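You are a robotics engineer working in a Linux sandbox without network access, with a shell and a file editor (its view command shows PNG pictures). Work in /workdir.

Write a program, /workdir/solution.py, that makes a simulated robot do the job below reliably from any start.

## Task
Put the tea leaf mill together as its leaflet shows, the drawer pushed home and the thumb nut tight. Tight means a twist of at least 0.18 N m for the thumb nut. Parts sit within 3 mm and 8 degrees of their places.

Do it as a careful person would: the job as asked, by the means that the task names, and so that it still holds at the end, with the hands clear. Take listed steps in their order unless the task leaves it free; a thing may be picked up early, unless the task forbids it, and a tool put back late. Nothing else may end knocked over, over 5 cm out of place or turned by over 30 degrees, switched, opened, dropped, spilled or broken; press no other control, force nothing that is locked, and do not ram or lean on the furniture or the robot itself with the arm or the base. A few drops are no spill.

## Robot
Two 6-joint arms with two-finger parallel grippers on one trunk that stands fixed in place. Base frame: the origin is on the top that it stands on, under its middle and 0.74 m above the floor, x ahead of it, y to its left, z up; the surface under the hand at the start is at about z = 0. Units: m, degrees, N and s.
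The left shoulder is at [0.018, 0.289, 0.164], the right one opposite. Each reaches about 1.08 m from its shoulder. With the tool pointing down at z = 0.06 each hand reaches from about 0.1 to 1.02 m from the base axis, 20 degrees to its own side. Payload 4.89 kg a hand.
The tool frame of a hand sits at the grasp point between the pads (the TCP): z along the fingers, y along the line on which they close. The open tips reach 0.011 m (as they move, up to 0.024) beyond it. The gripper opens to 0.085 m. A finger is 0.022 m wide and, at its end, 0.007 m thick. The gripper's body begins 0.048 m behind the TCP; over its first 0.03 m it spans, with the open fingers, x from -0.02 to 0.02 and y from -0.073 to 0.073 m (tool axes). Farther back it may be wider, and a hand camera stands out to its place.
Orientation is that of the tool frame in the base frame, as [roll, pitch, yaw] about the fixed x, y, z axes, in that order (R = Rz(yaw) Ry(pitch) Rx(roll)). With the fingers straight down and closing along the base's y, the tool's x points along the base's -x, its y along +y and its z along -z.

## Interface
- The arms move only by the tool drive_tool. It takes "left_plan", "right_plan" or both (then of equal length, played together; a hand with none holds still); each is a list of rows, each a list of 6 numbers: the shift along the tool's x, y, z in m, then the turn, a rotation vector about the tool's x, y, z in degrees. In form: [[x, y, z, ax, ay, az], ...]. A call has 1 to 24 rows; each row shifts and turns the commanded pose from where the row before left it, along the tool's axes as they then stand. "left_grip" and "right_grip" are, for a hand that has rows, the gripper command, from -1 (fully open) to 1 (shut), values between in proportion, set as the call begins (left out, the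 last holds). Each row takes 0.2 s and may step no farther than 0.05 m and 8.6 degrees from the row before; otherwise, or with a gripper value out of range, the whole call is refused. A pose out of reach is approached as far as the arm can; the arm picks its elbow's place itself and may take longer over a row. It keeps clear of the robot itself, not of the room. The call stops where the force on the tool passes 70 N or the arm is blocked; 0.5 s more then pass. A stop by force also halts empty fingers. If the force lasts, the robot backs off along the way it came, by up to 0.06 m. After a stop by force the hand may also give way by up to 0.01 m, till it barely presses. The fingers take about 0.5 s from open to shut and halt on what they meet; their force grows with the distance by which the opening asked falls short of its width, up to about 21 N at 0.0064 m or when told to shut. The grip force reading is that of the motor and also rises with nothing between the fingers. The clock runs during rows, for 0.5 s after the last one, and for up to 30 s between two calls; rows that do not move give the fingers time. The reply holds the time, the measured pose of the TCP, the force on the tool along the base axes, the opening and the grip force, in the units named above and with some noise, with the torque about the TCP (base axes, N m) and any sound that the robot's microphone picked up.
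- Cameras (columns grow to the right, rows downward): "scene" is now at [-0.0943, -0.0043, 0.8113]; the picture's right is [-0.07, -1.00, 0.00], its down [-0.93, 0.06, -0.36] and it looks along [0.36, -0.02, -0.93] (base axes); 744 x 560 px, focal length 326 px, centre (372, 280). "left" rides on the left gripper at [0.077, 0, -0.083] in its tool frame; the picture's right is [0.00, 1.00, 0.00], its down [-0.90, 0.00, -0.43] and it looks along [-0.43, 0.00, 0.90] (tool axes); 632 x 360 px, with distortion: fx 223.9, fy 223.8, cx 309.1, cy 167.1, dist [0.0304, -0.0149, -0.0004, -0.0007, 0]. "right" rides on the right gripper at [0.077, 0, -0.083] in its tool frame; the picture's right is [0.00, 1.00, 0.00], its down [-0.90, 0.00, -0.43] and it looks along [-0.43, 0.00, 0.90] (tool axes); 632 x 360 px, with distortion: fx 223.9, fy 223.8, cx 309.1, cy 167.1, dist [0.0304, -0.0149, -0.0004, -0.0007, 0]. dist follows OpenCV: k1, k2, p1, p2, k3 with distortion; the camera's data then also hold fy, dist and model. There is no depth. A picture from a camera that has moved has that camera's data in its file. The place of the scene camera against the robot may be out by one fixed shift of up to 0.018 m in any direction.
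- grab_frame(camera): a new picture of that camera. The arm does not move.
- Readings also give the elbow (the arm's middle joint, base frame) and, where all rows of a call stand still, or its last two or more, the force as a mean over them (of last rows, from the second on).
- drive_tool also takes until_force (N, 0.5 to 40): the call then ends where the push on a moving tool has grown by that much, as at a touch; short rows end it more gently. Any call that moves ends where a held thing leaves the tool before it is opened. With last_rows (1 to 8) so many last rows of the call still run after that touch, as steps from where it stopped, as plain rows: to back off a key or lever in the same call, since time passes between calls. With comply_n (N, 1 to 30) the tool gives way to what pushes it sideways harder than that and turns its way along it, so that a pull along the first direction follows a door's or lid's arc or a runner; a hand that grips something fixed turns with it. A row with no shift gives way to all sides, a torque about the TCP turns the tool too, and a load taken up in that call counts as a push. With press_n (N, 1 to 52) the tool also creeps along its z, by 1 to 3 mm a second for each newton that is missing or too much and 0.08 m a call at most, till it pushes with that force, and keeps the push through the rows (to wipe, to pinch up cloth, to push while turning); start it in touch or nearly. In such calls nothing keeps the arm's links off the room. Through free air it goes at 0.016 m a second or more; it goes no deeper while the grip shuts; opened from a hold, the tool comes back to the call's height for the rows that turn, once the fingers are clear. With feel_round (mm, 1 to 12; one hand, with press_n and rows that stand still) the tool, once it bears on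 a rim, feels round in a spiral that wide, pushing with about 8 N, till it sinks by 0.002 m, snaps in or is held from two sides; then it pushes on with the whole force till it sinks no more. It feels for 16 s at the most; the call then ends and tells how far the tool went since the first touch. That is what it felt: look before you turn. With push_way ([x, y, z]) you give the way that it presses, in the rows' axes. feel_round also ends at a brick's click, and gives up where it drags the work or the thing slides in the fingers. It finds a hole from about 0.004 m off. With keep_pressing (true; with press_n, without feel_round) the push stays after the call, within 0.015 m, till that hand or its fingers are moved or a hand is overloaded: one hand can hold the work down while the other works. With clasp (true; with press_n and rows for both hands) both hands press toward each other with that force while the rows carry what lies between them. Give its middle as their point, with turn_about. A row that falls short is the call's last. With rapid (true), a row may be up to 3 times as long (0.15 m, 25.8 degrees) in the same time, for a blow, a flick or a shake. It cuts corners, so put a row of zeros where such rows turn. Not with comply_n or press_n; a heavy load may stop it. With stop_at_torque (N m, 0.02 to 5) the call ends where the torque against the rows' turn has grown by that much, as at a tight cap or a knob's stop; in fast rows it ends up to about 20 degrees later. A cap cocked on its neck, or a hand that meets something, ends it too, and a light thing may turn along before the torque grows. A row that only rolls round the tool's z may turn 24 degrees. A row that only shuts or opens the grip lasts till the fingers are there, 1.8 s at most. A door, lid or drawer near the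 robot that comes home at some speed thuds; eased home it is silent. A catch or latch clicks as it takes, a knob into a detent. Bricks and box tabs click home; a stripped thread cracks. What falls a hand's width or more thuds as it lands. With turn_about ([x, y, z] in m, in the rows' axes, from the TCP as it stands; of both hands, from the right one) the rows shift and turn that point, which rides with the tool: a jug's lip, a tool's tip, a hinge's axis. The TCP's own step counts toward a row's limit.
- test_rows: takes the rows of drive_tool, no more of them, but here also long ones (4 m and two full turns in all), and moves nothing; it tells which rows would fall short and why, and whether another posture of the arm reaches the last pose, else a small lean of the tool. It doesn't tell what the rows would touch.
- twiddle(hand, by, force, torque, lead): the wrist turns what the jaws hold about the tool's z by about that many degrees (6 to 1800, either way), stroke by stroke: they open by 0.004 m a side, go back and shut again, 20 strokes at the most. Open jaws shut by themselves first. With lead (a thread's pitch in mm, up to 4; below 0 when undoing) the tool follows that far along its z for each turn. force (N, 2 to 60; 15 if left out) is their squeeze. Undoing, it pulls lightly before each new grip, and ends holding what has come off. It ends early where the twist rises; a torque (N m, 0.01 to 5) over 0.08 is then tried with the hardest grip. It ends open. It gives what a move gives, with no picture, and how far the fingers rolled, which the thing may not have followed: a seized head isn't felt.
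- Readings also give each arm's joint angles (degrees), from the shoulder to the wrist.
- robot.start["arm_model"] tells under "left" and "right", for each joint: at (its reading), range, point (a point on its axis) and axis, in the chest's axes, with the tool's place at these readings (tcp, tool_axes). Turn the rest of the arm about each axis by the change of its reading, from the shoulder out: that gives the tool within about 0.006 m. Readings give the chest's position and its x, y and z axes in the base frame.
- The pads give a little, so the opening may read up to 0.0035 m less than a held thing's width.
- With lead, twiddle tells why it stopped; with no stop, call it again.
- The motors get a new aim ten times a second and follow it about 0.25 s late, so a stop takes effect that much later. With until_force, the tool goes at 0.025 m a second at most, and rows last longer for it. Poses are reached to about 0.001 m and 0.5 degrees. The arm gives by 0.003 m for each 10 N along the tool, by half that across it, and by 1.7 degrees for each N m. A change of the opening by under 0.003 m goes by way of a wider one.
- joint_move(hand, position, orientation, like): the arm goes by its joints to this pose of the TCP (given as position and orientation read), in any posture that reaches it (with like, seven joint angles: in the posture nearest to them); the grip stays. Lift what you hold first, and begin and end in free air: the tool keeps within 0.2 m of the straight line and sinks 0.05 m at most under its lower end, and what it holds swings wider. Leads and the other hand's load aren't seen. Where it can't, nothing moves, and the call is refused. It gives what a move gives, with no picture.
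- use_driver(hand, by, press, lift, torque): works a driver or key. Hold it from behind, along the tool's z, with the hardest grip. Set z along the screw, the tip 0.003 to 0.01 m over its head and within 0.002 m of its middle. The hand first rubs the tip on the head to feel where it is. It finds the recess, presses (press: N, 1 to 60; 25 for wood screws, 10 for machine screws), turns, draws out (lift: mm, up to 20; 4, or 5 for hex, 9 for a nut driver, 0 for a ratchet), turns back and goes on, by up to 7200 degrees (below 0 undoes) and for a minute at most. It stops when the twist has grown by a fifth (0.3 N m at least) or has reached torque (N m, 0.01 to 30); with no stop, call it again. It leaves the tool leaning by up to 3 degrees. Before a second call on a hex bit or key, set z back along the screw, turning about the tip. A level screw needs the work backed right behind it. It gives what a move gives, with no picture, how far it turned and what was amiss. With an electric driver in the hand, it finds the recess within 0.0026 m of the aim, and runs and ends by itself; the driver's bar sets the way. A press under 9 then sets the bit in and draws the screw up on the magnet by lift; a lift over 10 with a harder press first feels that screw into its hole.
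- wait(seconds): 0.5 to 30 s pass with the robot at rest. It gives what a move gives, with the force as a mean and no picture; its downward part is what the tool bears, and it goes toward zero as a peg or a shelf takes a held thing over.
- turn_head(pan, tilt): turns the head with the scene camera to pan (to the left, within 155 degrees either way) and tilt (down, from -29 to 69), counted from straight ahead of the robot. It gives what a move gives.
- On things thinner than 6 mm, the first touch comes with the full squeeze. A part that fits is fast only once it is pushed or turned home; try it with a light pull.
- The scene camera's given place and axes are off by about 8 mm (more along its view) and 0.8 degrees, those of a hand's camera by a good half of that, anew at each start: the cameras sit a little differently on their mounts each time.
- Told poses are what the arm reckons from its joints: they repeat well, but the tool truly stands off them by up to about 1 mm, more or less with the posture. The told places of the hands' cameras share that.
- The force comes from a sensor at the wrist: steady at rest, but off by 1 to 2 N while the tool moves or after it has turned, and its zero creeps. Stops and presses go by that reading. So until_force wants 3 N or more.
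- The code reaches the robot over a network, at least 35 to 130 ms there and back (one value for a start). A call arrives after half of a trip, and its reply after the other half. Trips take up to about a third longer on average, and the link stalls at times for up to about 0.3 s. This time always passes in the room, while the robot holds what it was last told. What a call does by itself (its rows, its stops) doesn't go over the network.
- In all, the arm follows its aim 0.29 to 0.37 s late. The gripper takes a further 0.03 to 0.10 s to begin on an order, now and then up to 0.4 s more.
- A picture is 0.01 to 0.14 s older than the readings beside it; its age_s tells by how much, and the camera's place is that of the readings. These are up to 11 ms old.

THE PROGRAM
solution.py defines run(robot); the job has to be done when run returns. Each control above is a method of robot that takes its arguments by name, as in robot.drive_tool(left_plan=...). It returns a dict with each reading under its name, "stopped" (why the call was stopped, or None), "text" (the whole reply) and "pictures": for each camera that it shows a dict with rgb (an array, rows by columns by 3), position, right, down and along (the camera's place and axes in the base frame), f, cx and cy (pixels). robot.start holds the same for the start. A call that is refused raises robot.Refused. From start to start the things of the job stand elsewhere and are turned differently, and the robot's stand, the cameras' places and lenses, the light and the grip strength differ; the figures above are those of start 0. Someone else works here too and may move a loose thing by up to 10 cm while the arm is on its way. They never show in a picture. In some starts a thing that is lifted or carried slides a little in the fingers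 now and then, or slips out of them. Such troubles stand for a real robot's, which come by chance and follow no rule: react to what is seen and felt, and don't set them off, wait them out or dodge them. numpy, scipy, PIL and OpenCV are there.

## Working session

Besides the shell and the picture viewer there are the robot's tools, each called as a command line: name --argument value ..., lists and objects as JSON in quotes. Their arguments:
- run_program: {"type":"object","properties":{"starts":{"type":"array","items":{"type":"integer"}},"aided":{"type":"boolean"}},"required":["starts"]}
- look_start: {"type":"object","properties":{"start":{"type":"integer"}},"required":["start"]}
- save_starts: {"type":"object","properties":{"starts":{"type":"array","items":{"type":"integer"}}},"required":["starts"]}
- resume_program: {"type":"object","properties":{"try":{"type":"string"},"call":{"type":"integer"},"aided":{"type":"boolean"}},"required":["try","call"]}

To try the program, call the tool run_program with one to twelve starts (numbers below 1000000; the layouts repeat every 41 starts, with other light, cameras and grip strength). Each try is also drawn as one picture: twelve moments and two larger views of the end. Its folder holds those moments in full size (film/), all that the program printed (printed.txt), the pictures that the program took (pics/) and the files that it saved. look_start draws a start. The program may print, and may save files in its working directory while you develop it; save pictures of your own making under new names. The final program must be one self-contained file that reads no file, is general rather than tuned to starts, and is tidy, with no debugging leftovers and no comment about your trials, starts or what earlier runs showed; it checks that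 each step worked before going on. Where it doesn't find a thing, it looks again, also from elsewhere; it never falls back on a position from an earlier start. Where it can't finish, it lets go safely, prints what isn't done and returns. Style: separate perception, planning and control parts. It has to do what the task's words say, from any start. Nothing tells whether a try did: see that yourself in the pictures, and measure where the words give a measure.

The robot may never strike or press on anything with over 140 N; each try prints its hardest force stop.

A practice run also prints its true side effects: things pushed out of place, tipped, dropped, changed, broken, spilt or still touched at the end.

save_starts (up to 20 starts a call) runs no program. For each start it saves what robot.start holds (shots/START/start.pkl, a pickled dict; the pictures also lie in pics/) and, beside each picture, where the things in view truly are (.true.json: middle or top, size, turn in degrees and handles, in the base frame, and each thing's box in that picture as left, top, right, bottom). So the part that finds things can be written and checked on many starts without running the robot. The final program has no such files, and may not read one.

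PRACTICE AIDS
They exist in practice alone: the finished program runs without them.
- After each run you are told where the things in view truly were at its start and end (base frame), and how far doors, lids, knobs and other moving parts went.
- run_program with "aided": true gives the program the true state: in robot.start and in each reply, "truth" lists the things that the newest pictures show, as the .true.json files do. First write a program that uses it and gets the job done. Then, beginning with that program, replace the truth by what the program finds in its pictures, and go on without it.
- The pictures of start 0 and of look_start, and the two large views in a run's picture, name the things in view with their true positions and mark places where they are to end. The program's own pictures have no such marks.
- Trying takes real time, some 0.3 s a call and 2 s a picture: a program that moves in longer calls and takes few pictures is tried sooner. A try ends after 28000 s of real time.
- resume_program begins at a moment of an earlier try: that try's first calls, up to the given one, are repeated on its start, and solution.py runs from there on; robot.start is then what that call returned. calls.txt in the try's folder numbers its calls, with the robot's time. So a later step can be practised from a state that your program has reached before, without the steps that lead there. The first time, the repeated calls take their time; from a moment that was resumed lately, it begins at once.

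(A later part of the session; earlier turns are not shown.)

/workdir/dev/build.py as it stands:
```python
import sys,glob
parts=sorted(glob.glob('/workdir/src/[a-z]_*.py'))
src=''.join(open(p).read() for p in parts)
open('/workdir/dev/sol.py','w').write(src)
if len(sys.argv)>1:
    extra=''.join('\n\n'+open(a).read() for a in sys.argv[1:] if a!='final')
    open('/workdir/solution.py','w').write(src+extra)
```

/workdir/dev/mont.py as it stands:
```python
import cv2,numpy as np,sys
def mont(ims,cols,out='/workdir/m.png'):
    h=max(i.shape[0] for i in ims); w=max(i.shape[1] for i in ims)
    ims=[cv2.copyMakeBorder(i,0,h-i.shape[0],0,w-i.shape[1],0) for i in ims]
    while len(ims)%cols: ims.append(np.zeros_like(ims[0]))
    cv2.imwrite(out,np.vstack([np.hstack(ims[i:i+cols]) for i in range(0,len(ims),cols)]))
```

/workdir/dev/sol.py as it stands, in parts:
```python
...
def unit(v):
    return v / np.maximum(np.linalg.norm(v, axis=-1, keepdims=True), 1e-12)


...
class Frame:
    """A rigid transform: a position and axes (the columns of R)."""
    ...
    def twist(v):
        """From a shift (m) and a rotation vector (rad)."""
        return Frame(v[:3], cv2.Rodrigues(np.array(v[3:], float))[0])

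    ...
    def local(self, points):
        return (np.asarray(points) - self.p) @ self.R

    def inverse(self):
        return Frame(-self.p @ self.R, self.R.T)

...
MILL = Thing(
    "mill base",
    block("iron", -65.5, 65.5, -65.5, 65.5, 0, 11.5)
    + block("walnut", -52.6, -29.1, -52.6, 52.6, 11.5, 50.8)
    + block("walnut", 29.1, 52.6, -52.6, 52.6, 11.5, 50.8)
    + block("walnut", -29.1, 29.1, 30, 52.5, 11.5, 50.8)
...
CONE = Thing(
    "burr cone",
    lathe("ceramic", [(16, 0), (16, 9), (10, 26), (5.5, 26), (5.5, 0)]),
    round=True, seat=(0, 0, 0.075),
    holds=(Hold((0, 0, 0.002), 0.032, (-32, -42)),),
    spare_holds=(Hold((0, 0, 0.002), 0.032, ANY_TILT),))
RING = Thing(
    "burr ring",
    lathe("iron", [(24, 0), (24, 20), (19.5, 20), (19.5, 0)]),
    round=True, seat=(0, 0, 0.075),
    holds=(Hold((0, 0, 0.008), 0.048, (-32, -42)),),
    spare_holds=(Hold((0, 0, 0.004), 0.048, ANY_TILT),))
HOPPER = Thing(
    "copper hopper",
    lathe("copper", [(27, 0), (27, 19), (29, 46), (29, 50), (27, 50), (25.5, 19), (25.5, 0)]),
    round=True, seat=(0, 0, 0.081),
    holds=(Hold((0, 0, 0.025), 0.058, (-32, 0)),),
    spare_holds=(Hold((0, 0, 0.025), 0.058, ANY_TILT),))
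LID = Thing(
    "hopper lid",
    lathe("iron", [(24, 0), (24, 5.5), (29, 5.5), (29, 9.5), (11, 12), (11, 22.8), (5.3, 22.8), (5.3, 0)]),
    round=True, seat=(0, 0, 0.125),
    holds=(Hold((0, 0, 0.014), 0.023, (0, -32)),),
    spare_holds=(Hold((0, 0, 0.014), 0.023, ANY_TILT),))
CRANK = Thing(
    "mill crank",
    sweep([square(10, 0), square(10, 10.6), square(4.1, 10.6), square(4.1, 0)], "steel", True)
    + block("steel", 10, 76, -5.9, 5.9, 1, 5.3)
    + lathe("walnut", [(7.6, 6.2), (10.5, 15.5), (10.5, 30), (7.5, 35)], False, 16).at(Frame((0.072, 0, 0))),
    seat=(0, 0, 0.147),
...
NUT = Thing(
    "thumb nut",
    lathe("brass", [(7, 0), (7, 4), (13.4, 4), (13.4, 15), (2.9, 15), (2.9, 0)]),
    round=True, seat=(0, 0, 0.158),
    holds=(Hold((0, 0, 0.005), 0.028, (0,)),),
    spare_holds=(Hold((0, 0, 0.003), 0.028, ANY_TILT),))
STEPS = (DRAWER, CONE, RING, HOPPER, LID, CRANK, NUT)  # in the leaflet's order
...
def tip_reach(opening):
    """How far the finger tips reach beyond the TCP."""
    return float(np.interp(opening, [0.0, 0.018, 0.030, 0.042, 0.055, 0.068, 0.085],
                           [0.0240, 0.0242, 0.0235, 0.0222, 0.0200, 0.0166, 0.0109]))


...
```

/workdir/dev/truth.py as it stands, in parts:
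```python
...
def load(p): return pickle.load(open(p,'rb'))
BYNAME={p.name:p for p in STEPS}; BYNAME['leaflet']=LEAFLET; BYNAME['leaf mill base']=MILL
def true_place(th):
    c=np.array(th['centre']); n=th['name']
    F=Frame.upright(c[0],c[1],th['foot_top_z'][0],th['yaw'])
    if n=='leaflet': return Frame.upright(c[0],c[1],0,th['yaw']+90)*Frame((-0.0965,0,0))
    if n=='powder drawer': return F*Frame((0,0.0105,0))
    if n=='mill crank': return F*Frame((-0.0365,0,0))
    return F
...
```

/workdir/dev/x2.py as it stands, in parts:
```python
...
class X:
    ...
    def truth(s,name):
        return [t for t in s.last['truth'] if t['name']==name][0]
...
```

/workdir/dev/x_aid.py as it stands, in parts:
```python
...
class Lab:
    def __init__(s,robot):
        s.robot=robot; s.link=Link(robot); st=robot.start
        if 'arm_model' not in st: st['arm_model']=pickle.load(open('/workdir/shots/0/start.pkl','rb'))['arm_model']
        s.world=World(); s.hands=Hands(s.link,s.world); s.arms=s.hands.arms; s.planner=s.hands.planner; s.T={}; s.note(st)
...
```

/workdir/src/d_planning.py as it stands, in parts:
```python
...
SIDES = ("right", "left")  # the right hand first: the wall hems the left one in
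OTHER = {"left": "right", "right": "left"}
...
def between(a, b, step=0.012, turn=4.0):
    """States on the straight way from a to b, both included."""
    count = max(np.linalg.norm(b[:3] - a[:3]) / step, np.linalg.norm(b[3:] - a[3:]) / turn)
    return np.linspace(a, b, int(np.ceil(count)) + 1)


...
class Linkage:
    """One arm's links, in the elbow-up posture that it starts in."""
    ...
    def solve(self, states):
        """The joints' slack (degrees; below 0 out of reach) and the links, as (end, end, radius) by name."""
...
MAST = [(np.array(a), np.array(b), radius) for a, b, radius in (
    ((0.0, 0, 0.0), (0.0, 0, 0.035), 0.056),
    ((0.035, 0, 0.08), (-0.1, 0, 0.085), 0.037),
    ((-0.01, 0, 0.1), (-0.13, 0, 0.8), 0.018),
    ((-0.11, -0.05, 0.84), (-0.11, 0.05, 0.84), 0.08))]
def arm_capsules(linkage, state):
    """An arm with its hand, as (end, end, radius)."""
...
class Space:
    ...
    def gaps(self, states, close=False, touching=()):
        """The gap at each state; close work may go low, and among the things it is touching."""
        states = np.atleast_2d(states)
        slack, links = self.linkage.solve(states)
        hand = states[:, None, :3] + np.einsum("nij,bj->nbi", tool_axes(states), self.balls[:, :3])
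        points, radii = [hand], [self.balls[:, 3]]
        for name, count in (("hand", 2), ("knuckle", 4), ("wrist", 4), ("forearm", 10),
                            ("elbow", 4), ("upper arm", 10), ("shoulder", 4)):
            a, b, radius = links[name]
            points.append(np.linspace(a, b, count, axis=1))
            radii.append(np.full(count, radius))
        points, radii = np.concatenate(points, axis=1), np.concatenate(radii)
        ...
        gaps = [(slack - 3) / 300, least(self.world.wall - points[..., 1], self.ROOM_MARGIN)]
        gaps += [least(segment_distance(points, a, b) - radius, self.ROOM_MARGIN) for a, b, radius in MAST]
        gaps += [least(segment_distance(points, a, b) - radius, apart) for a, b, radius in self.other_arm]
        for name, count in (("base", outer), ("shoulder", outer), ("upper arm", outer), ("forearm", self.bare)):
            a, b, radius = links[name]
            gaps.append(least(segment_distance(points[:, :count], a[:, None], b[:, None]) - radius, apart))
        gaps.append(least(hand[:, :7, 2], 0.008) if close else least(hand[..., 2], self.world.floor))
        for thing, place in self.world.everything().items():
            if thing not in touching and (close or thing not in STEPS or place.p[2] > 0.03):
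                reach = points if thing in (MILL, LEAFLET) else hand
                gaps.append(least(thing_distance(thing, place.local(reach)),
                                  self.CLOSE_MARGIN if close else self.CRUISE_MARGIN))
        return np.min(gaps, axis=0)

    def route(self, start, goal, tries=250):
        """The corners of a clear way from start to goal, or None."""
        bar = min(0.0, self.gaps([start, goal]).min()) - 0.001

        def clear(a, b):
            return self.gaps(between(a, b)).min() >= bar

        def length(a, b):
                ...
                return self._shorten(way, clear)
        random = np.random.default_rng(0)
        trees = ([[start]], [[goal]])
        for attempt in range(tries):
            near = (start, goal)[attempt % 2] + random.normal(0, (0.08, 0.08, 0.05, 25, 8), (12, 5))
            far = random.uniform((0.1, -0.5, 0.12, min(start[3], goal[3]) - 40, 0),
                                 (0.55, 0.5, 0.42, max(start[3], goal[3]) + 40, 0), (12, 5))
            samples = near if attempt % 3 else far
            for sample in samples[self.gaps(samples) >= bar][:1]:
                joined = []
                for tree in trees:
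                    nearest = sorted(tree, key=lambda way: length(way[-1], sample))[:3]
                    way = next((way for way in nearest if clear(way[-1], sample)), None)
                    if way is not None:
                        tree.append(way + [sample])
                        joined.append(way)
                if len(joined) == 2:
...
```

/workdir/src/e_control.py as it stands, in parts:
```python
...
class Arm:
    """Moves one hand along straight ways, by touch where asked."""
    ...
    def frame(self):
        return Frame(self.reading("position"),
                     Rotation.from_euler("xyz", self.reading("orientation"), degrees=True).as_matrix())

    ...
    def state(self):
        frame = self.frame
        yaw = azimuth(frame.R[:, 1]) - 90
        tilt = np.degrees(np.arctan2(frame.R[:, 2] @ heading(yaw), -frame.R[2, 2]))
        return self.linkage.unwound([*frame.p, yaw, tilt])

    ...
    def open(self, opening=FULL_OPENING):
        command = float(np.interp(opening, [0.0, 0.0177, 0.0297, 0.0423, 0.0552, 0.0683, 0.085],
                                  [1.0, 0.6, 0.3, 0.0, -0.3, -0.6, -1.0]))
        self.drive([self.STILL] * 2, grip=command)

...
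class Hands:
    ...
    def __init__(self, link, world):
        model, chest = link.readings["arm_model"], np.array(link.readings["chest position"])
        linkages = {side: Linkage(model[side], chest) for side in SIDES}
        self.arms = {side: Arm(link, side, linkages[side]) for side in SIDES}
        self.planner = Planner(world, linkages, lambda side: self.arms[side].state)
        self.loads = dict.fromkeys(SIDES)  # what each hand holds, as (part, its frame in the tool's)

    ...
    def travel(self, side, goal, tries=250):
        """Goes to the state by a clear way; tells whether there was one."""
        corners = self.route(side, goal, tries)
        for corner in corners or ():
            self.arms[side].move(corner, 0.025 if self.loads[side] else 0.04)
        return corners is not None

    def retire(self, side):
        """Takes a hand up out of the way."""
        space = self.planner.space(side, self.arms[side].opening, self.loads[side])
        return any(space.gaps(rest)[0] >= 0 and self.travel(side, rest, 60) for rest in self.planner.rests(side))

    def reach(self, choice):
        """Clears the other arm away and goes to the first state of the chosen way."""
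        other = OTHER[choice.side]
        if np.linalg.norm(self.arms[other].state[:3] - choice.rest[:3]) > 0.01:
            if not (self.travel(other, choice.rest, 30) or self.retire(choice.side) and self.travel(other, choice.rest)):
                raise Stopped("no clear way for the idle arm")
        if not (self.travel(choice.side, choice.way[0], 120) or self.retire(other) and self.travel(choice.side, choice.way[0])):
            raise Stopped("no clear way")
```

View /workdir/m.png

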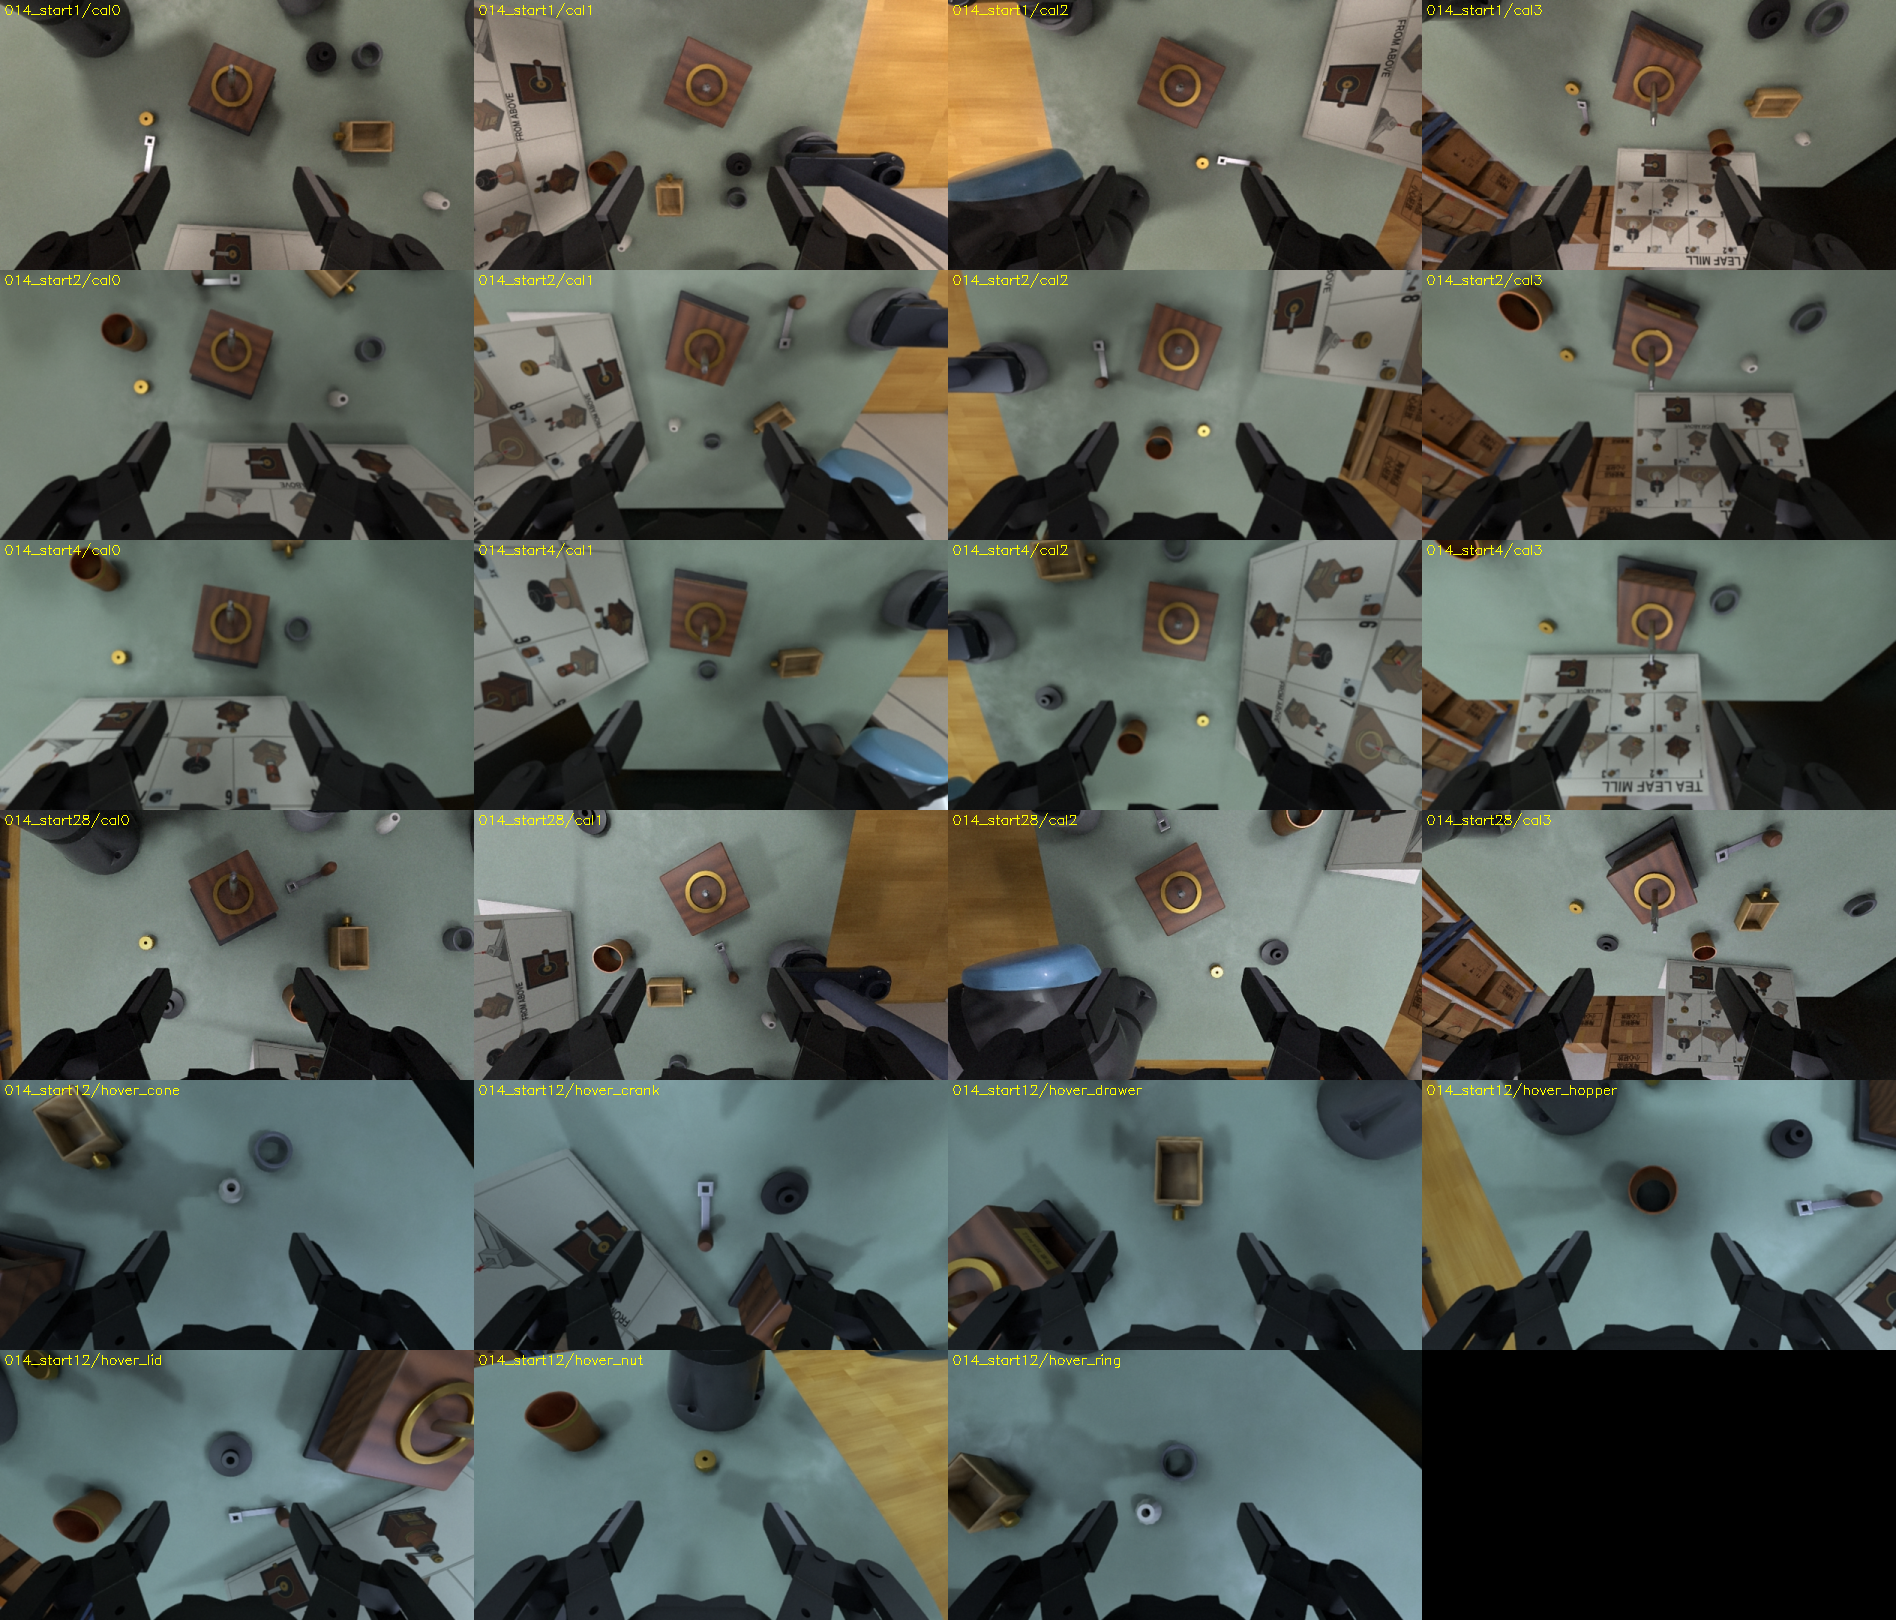

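```bash
cd /workdir && python3 - <<'EOF'
p='src/d_planning.py'; s=open(p).read()
s=s.replace('''        """The gap at each state; close work may go low, and among the things it is touching."""
        states = np.atleast_2d(states)
''','''        """The least gap at each state; close work may go low, and among the things it is touching."""
        return self.all_gaps(states, close, touching).min(axis=1)

    def all_gaps(self, states, close=False, touching=()):
        """A row for each state, a column for each obstacle."""
        states = np.atleast_2d(states)
''')
s=s.replace('''            if thing not in touching and (close or thing not in STEPS or place.p[2] > 0.03):''','''            if thing not in touching:''')
s=s.replace('''        return np.min(gaps, axis=0)

    def route(self, start, goal, tries=250):
        """The corners of a clear way from start to goal, or None."""
        bar = min(0.0, self.gaps([start, goal]).min()) - 0.001

        def clear(a, b):
            return self.gaps(between(a, b)).min() >= bar
''','''        return np.transpose(gaps)

    def route(self, start, goal, tries=250):
        """The corners of a clear way from start to goal, or None. It comes no nearer to a thing than its ends do."""
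        if self.gaps(goal, close=True, touching=(MILL, *STEPS))[0] < -0.004:
            return None
        bars = np.minimum(self.all_gaps([start, goal]).min(axis=0), 0) - 0.001

        def clear(a, b):
            return (self.all_gaps(between(a, b)) >= bars).all()
''')
s=s.replace("samples[self.gaps(samples) >= bar][:1]","samples[(self.all_gaps(samples) >= bars).all(axis=1)][:1]")
open(p,'w').write(s)
p='src/e_control.py'; s=open(p).read()
s=s.replace('''    def retire(self, side):
        """Takes a hand up out of the way."""
        space = self.planner.space(side, self.arms[side].opening, self.loads[side])
        return any(''','''    def retire(self, side, other_state=None):
        """Takes a hand up to a rest that leaves room for the other arm in this state."""
        space = self.planner.space(side, self.arms[side].opening, self.loads[side], other_state)
        return any(''')
s=s.replace('''            if not (self.travel(other, choice.rest, 30) or self.retire(choice.side) and self.travel(other, choice.rest)):
''','''            if not (self.travel(other, choice.rest, 30)
                    or self.retire(choice.side, choice.rest) and self.travel(other, choice.rest)):
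''')
s=s.replace('''        if not (self.travel(choice.side, choice.way[0], 120) or self.retire(other) and self.travel(choice.side, choice.way[0])):
''','''        if not self.travel(choice.side, choice.way[0]):
''')
open(p,'w').write(s)
EOF
cat > src/c_perception.py <<'EOF'


# =============================================================================
# Perception
# =============================================================================


def finger_hulls(opening):
    """Convex point sets that cover what a hand's camera sees of its own gripper, in the tool frame."""
    half, tip = opening / 2, tip_reach(opening)
    hulls = [list(itertools.product((-0.032, 0.032), (-0.04, 0.04), (-0.052, -0.1)))]
    for s, (depth, outline) in itertools.product((-1, 1), (
            (0.0115, [(half + y, tip - z) for y in (0, 0.008) for z in (0, 0.038)]),
            (0.014, [(half + y, tip - z) for y, z in ((0.004, 0.018), (0.012, 0.018), (0, 0.04),
                                                      (-0.004, 0.056), (0.022, 0.05))]),
            (0.02, [(half, tip - 0.045), (half + 0.022, tip - 0.046), (0.05 + 0.27 * opening, -0.075),
                    (0.012, -0.06), (0.02, -0.09)]))):
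        hulls.append([(x, s * y, z) for x in (-depth, depth) for y, z in outline])
    return hulls


class View:
    """A picture of a hand's camera, freed of distortion.

    It is given the hand's frame and opening, and the capsules of the robot's other links.
    """

    def __init__(self, picture, hand, opening, capsules, offset=None):
        self.focal = np.array([picture["f"], picture.get("fy", picture["f"])], float)
        self.centre = np.array([picture["cx"], picture["cy"]], float)
        self.size = np.array(picture["rgb"].shape[1::-1])
        lens = np.array([[self.focal[0], 0, self.centre[0]], [0, self.focal[1], self.centre[1]], [0, 0, 1]])
        maps = cv2.initUndistortRectifyMap(lens, np.array(picture.get("dist", np.zeros(5)), float), None, lens,
                                           tuple(self.size), cv2.CV_32FC1)
        self.rgb = cv2.remap(np.float32(picture["rgb"]), *maps, cv2.INTER_CUBIC,
                             borderMode=cv2.BORDER_REPLICATE).clip(0, 255)
        self.tone = np.sqrt(self.rgb + 8)
        self.framed = (np.dstack(maps) > 1).all(axis=2) & (np.dstack(maps) < self.size - 2).all(axis=2)
        self.told = Frame(picture["position"], Rotation.from_matrix(
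            np.column_stack([picture["right"], picture["down"], picture["along"]])).as_matrix())
        self.hand, self.opening, self.capsules = hand, opening, capsules
        self.aim(offset)

    def aim(self, offset):
        """Sets how the camera truly sits against its told place (None: not known yet), and what the robot hides."""
        self.frame = self.told * (offset or Frame())
        fingers = np.zeros(self.size[::-1], np.uint8)
        for hull in finger_hulls(self.opening):
            self.cover(fingers, self.hand(hull))
        spare = 5 if offset else 31
        blocked = cv2.dilate(fingers, np.ones((spare, spare), np.uint8)) > 0
        balls = np.vstack([np.c_[np.linspace(a, b, n), np.full(n, radius + 0.004)] for a, b, radius in self.capsules
                           for n in [2 + int(2 * np.linalg.norm(b - a) / radius)]])
        centres = balls[:, :3] - self.frame.p
        tangent = np.sqrt(np.maximum(np.sum(centres**2, axis=1) - balls[:, 3]**2, 1e-6))
        links = (self.rays @ centres.T > tangent).any(axis=2)
        self.open = self.framed & ~blocked & ~self.enlarged(links)

    @property
    def rays(self):
        """The directions of a coarse grid of pixels, in the base frame."""
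        grid = np.dstack(np.meshgrid(*(np.arange(1.5, n, 4) for n in self.size)))
        return unit(np.dstack([(grid - self.centre) / self.focal, np.ones(grid.shape[:2])])) @ self.frame.R.T

    def enlarged(self, coarse):
        return cv2.resize(np.float32(coarse), tuple(self.size)) > 0.25

    def pixels(self, seen):
        """Of points in the camera's frame."""
        return seen[..., :2] / np.maximum(seen[..., 2:], 0.01) * self.focal + self.centre

    def project(self, points):
        return self.pixels(self.frame.local(points))

    def cover(self, mask, points):
        """Fills the convex outline of the points."""
        cv2.fillConvexPoly(mask, cv2.convexHull(np.int32(self.project(points).round())), 1)

    def lookup(self, image, pixels):
        """The image's values at these pixels; zero beyond its border."""
        columns, rows = np.moveaxis(np.int32(pixels + 0.5), -1, 0)
        return image[rows.clip(0, self.size[1] - 1), columns.clip(0, self.size[0] - 1)] * (
            (pixels > 0) & (pixels < self.size - 1)).all(axis=-1)

    @cached_property
    def grain(self):
        """The usual step in tone across a line where there is no edge."""
        smooth = cv2.blur(self.tone, (3, 1))
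        return float(np.median(np.linalg.norm(smooth[2:] - smooth[:-2], axis=2)[self.open[1:-1]]))


def hidden(points, triangles):
    """Which points lie behind a triangle, all given in the camera's frame."""
    a, b, c = triangles.transpose(1, 0, 2)
    normals = np.cross(b - a, c - a)
    offsets = np.sum(normals * a, axis=1)
    a, b, c, normals, offsets = (v[offsets < 0] for v in (a, b, c, normals, offsets))
    rays = unit(points)
    inside = (rays @ np.cross(a, b).T <= 0) & (rays @ np.cross(b, c).T <= 0) & (rays @ np.cross(c, a).T <= 0)
    depth = offsets / np.minimum(rays @ normals.T, -1e-15)
    return (inside & (depth < np.linalg.norm(points, axis=1)[:, None] - 0.0008)).any(axis=1)


def outline(view, shape, place, others=(), spacing=2.5):
    """Points on the visible edges of a shape, in its own frame, and the edges' normals in the picture."""
    seen = view.frame.inverse() * place
    corners = seen(shape.vertices)
    facing = (np.sum((shape.normals @ seen.R.T) * corners[shape.faces[:, 0]], axis=1) < 0)[shape.edge_faces]
    ends = shape.edge_ends[(facing[:, 0] != facing[:, 1]) | facing.all(axis=1) & shape.creased]
    spans = np.diff(view.pixels(corners[ends]), axis=1)[:, 0]
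    lengths = np.minimum(np.linalg.norm(spans, axis=1), 400)
    marks = np.arange(spacing / 2, lengths.sum(), spacing)
    edge = np.searchsorted(np.cumsum(lengths), marks)
    share = ((np.cumsum(lengths)[edge] - marks) / lengths[edge])[:, None]
    points = shape.vertices[ends[edge, 0]] * share + shape.vertices[ends[edge, 1]] * (1 - share)
    normals = unit(spans[edge]) @ [[0, 1], [-1, 0]]
    pixels = view.pixels(seen(points))
    shown = (seen(points)[:, 2] > 0.03) & view.lookup(view.open, pixels + 2 * normals) & view.lookup(
        view.open, pixels - 2 * normals)
    for other, where in [(shape, place), *others]:
        shown[shown] = ~hidden(seen(points[shown]), view.frame.local(where(other.vertices))[other.faces])
    return points[shown], normals[shown]


def edges_near(view, pixels, normals, reach):
    """Looks along each normal for an edge: its offset in pixels, and its strength against the picture's grain."""
    offsets = np.arange(-reach - 1.25, reach + 1.3, 0.25)
    line = pixels[:, None] + offsets[:, None] * normals[:, None]
    along = (normals @ [[0, -1], [1, 0]])[:, None]
    profile = sum(cv2.remap(view.tone, np.float32(line + k * along), None, cv2.INTER_CUBIC) for k in (-1, 0, 1)) / 3
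    step = np.linalg.norm(profile[:, 8:] - profile[:, :-8], axis=2) / (view.grain + 0.04)
    before, peak, after, offsets = step[:, :-2], step[:, 1:-1], step[:, 2:], offsets[5:-5]
    score = np.minimum(peak, 15) * np.exp(-(offsets / reach) ** 2) * ((peak > before) & (peak >= after))
    best = np.arange(len(score)), score.argmax(axis=1)
    bend = np.minimum(before[best] - 2 * peak[best] + after[best], -1e-6)
    found = score[best] > 0
    return (offsets[best[1]] + 0.125 * (before[best] - after[best]) / bend) * found, peak[best] * found


@dataclass
class Fit:
    """A shape's place as its edges show it."""

    place: Frame
    support: float  # the share of its visible outline that lies on edges, in the view where that is least
    points: int
    offset: Frame  # the correction of the camera's mount


def fit_edges(views, shape, place, slack, others=(), reach=0.006, mount_slack=None):
    """Moves a shape, and with mount_slack the camera too, till its outline lies on the pictures' edges.

    A slack gives the likely errors: three along the axes in mm, three about them in degrees.
    """
    spread = np.maximum(np.r_[slack, mount_slack or np.zeros(6)], 1e-4) * np.tile(np.repeat([0.001, np.pi / 180], 3), 2)
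    frames = [view.frame for view in views]
    change = np.zeros(12)
    for narrowing in (1, 0.6, 0.35, 0.2, 0.1, 0.05, 0):
        rows, misses, weights, supports = [np.zeros((0, 12))], [np.zeros(0)], [np.zeros(0)], []
        moved = place * Frame.twist(change[:6])
        for view, frame in zip(views, frames):
            view.frame = frame * Frame.twist(change[6:])
            points, normals = outline(view, shape, moved, others)
            if len(points) < 10:
                continue
            seen = view.frame.local(moved(points))
            span = max(1.5, min(25, round(4 * narrowing * reach * view.focal[0] / np.median(seen[:, 2])) / 4))
            offsets, strengths = edges_near(view, view.pixels(seen), normals, span)
            pull = normals * view.focal / seen[:, 2:]
            pull = np.c_[pull, -np.sum(pull * seen[:, :2], axis=1) / seen[:, 2]]
            own = pull @ view.frame.R.T @ moved.R
            rows.append(np.c_[own, np.cross(points, own), -pull, -np.cross(seen, pull)] / span)
            misses.append(offsets / span)
            weights.append(np.clip((strengths - 2) / 6, 0, 1))
            supports.append(np.mean((strengths > 2.5) & (np.abs(offsets) < 0.9)))
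        rows, misses, weights = np.vstack(rows) * spread, np.concatenate(misses), np.concatenate(weights)
        step = np.zeros(12)
        for scale in (0.6, 0.4, 0.3, 0.25, 0.25):
            trust = weights / (1 + ((misses - rows @ step) / scale) ** 2) ** 2
            step = np.linalg.solve(rows.T @ (trust[:, None] * rows) + np.eye(12),
                                   rows.T @ (trust * misses) - change / spread)
        change += step * spread
    for view, frame in zip(views, frames):
        view.frame = frame
    return Fit(place * Frame.twist(change[:6]), min(supports, default=0.0), len(misses), Frame.twist(change[6:]))
EOF
cat > dev/data.py <<'EOF'
from truth import *
from mont import mont
import glob,os
_m=load('/workdir/shots/0/start.pkl'); LINK={h:Linkage(_m['arm_model'][h],np.array(_m['chest position'])) for h in SIDES}
class _L: pass
def view_of(f,offset=None):
    d=load(f); side=d.get('side','right'); l=_L(); l.readings=d['last']; arms={h:Arm(l,h,LINK[h]) for h in SIDES}
    caps=[*MAST,*arm_capsules(LINK[side],arms[side].state)[:6],*arm_capsules(LINK[OTHER[side]],arms[OTHER[side]].state)]
    v=View(d['pic'],arms[side].frame,arms[side].opening,caps,offset); v.side=side; v.name=f[5:-4]
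    T={**d.get('known',{}),**{t['name']:t for t in d['truth'] or []}}
    v.truth={BYNAME[n]:true_place(t) for n,t in T.items()}; v.raw={BYNAME[n]:t for n,t in T.items()}; v.inview=[BYNAME[t['name']] for t in d['truth'] or []]
    return v
RUNS=sorted(glob.glob('runs/014_*'),key=lambda p:int(p.split('start')[1]))
def bgr(v,g=0.7): return (255*(v.rgb[...,::-1]/255.)**g).astype(np.uint8).copy()
def crop(v,shape,place,others=(),size=300,pad=12,dots=True,tag=''):
    P,N=outline(v,shape,place,others,2.0); uv=v.project(place(P)); all_=v.project(place(shape.vertices))
    c=(all_.min(0)+all_.max(0))/2; r=(all_.max(0)-all_.min(0)).max()/2+pad; k=size/(2*r)
    A=np.array([[k,0,size/2-k*c[0]],[0,k,size/2-k*c[1]]]); im=cv2.warpAffine(bgr(v),A,(size,size),flags=cv2.INTER_CUBIC)
    if len(P) and dots:
        o,s=edges_near(v,uv,N,1.5)
        for p,oo,ss in zip(uv@A[:,:2].T+A[:,2],o,s): cv2.circle(im,tuple(int(round(x)) for x in p),1,(0,255,0) if ss>2.5 and abs(oo)<.9 else (0,0,255),-1)
    cv2.putText(im,tag,(3,12),0,0.4,(0,255,255),1)
    return im
def tw(F): return np.r_[F.p*1000,Rotation.from_matrix(F.R).as_rotvec(degrees=True)]
EOF
cat > dev/t_cal.py <<'EOF'
from data import *
import time
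ims=[]; OFF={}
for r in RUNS:
    V=[view_of(f) for f in sorted(glob.glob(r+'/cal*.pkl'))]; M=V[0].truth[MILL]; t0=time.time()
    off=Frame(); place=M
    for k in range(2):
        f=fit_edges(V,MILL.shape,place,(10,10,0.3,0,0,3),reach=0.012 if k==0 else 0.004,mount_slack=(6,6,6,1,1,1)); off=off*f.offset; place=f.place
        for v in V: v.aim(off)
    print(r,'off',tw(off),'mill',tw(M.inverse()*f.place),round(f.support,2),f.points,[round(v.grain,2) for v in V][:2],round(time.time()-t0,1))
    OFF[r]=off
    if len(ims)<24: ims+=[crop(v,MILL.shape,f.place,tag=v.name) for v in V]
pickle.dump(OFF,open('dev/off.pkl','wb')); mont(ims,6)
EOF
python3 dev/build.py; rm -f m.png; python3 dev/t_cal.py
```

```text
runs/014_start1 off [ 0.336 -2.809  4.419  0.478 -0.207  0.005] mill [ 1.153 -0.127 -0.019 -0.     0.    -0.381] 0.8 1870 [0.15, 0.17] 0.5
runs/014_start2 off [ 1.524  2.248 -2.189 -0.485  0.095  0.131] mill [ 0.891  0.211 -0.166  0.     0.    -1.186] 0.79 1964 [0.09, 0.11] 0.4
runs/014_start3 off [-0.047 -4.13   3.187 -0.518  0.629 -0.626] mill [ 0.493 -1.501 -0.209 -0.     0.     0.538] 0.79 1966 [0.18, 0.19] 0.5
runs/014_start4 off [ 2.864 -1.982  1.813 -0.08  -0.266  0.373] mill [ 0.002 -1.01  -0.385 -0.    -0.    -0.123] 0.73 2016 [0.09, 0.11] 0.7
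runs/014_start5 off [-3.197 -1.987 -0.143 -0.515 -0.5    0.657] mill [ 0.742 -1.333 -0.05   0.    -0.    -0.628] 0.75 1785 [0.12, 0.15] 0.5
runs/014_start7 off [ 0.199 -1.394  0.939 -0.583 -0.268 -0.586] mill [ 0.345 -0.353 -0.369 -0.    -0.     0.379] 0.78 1885 [0.16, 0.17] 0.5
runs/014_start9 off [ 1.816 -0.634  2.958 -0.608 -0.453 -0.082] mill [ 0.11  -0.835 -0.128  0.    -0.     0.101] 0.85 1832 [0.12, 0.14] 0.4
runs/014_start10 off [ 1.418  2.701  1.254 -0.291  0.155  0.437] mill [-0.515  2.034 -0.226 -0.    -0.     0.634] 0.77 1846 [0.14, 0.16] 0.4
runs/014_start12 off [ 0.697  2.797  0.903 -0.305  0.361 -1.18 ] mill [ 0.118 -1.228 -0.176  0.    -0.     0.17 ] 0.83 2006 [0.09, 0.1] 0.5
runs/014_start16 off [ 0.002  8.023 13.759  0.763  0.035 -0.703] mill [-0.026 -0.413  0.044 -0.    -0.     0.122] 0.82 1887 [0.09, 0.11] 0.4
runs/014_start18 off [-0.595 -1.156  5.456 -0.481  0.023  0.038] mill [-1.775 -0.255 -0.245 -0.    -0.     0.025] 0.74 1906 [0.16, 0.18] 0.4
runs/014_start28 off [-0.089  2.354  3.91   0.712  0.105 -0.237] mill [-1.457  0.71   0.068  0.     0.     0.775] 0.84 1889 [0.16, 0.18] 0.5
```

View /workdir/m.png

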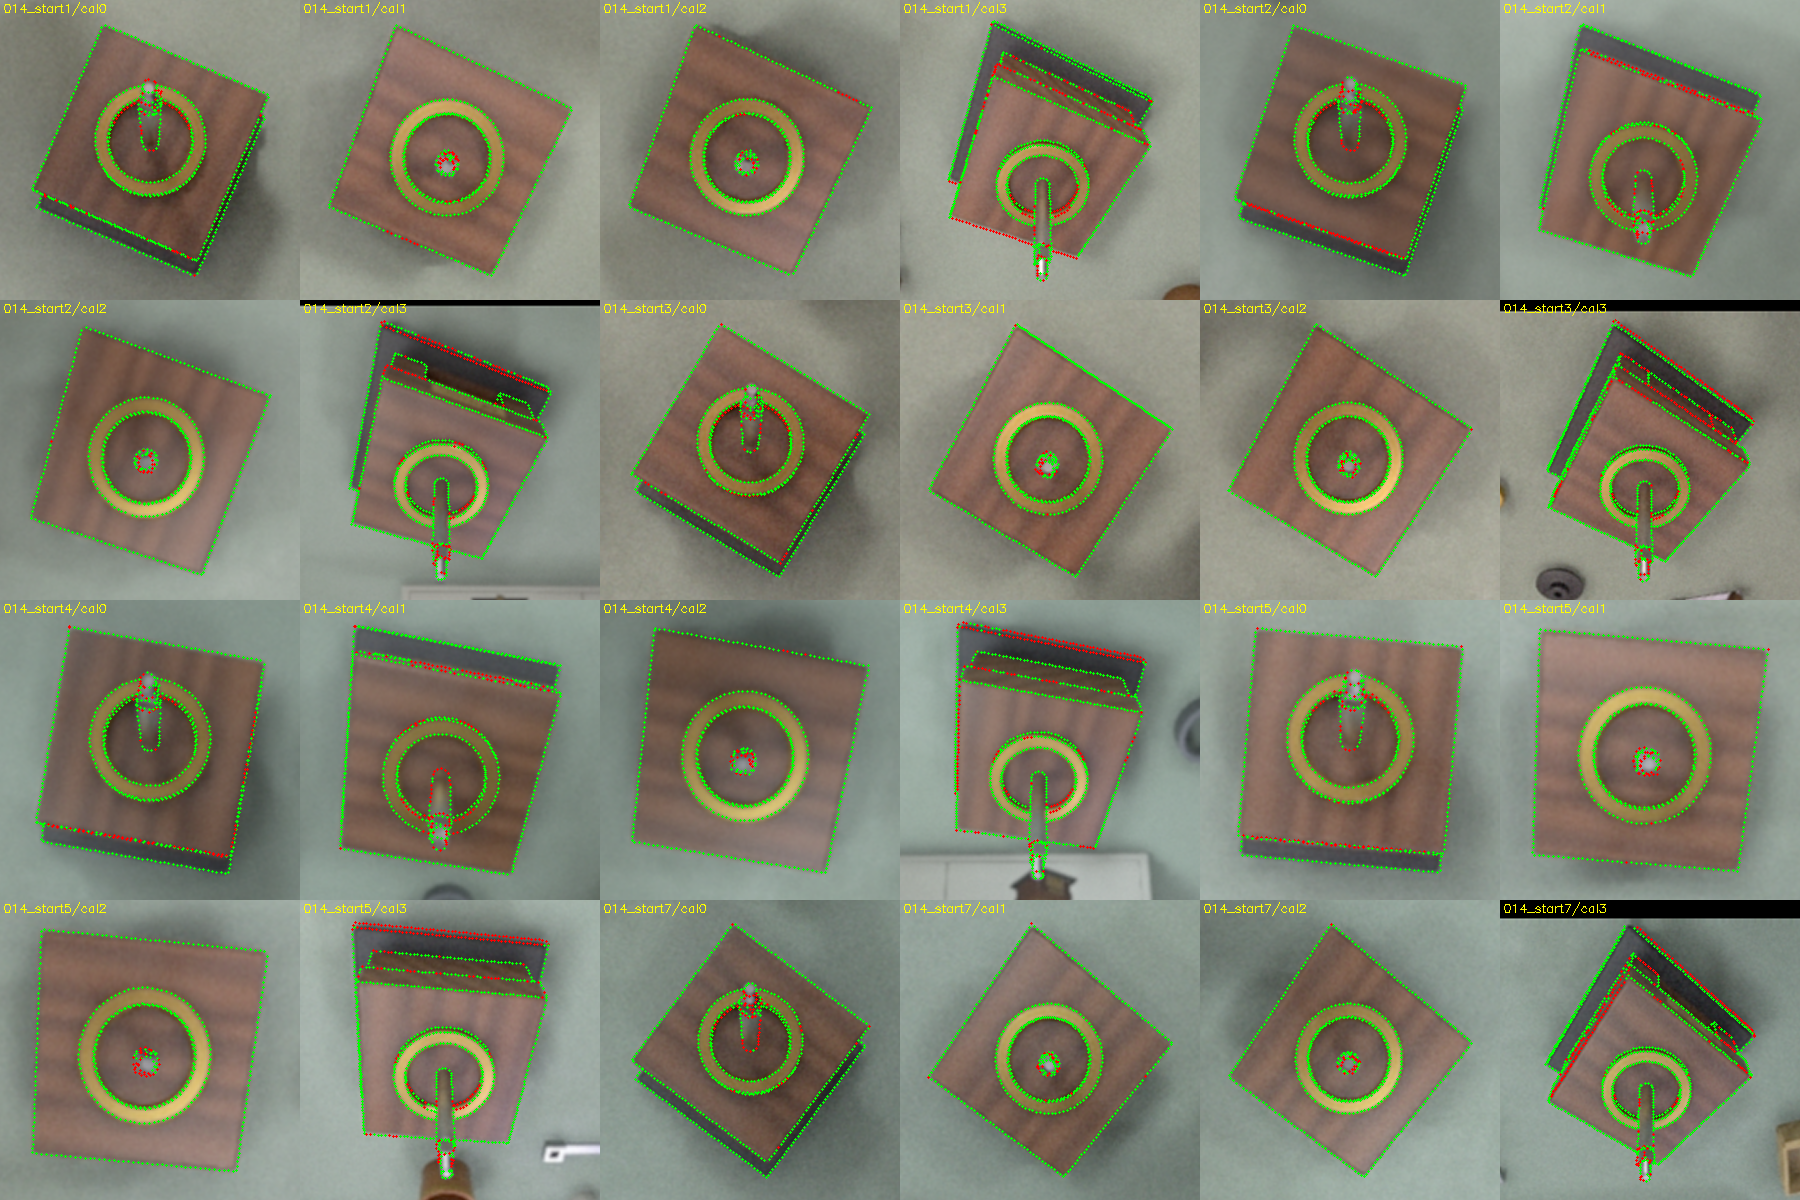

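```bash
cd /workdir && cat > dev/t_close.py <<'EOF'
from data import *
ims=[]
for n,t in(('cone',CONE),('ring',RING),('pper',HOPPER),(' lid',LID),('rank',CRANK),(' nut',NUT)):
    for r,k in(('17','_down'),('25','_down'),('32','_down'),('25','_hover0'),('32','_done')):
        f=f'runs/010_start{r}/{n}{k}.pkl'
        if not os.path.exists(f): ims.append(np.zeros((300,300,3),np.uint8)); continue
        v=view_of(f); ims.append(crop(v,t.shape,v.truth[t],dots=False,pad=18,tag=v.name))
mont(ims,5)
EOF
rm -f m.png; python3 dev/t_close.py
```

```text
(no output)
```

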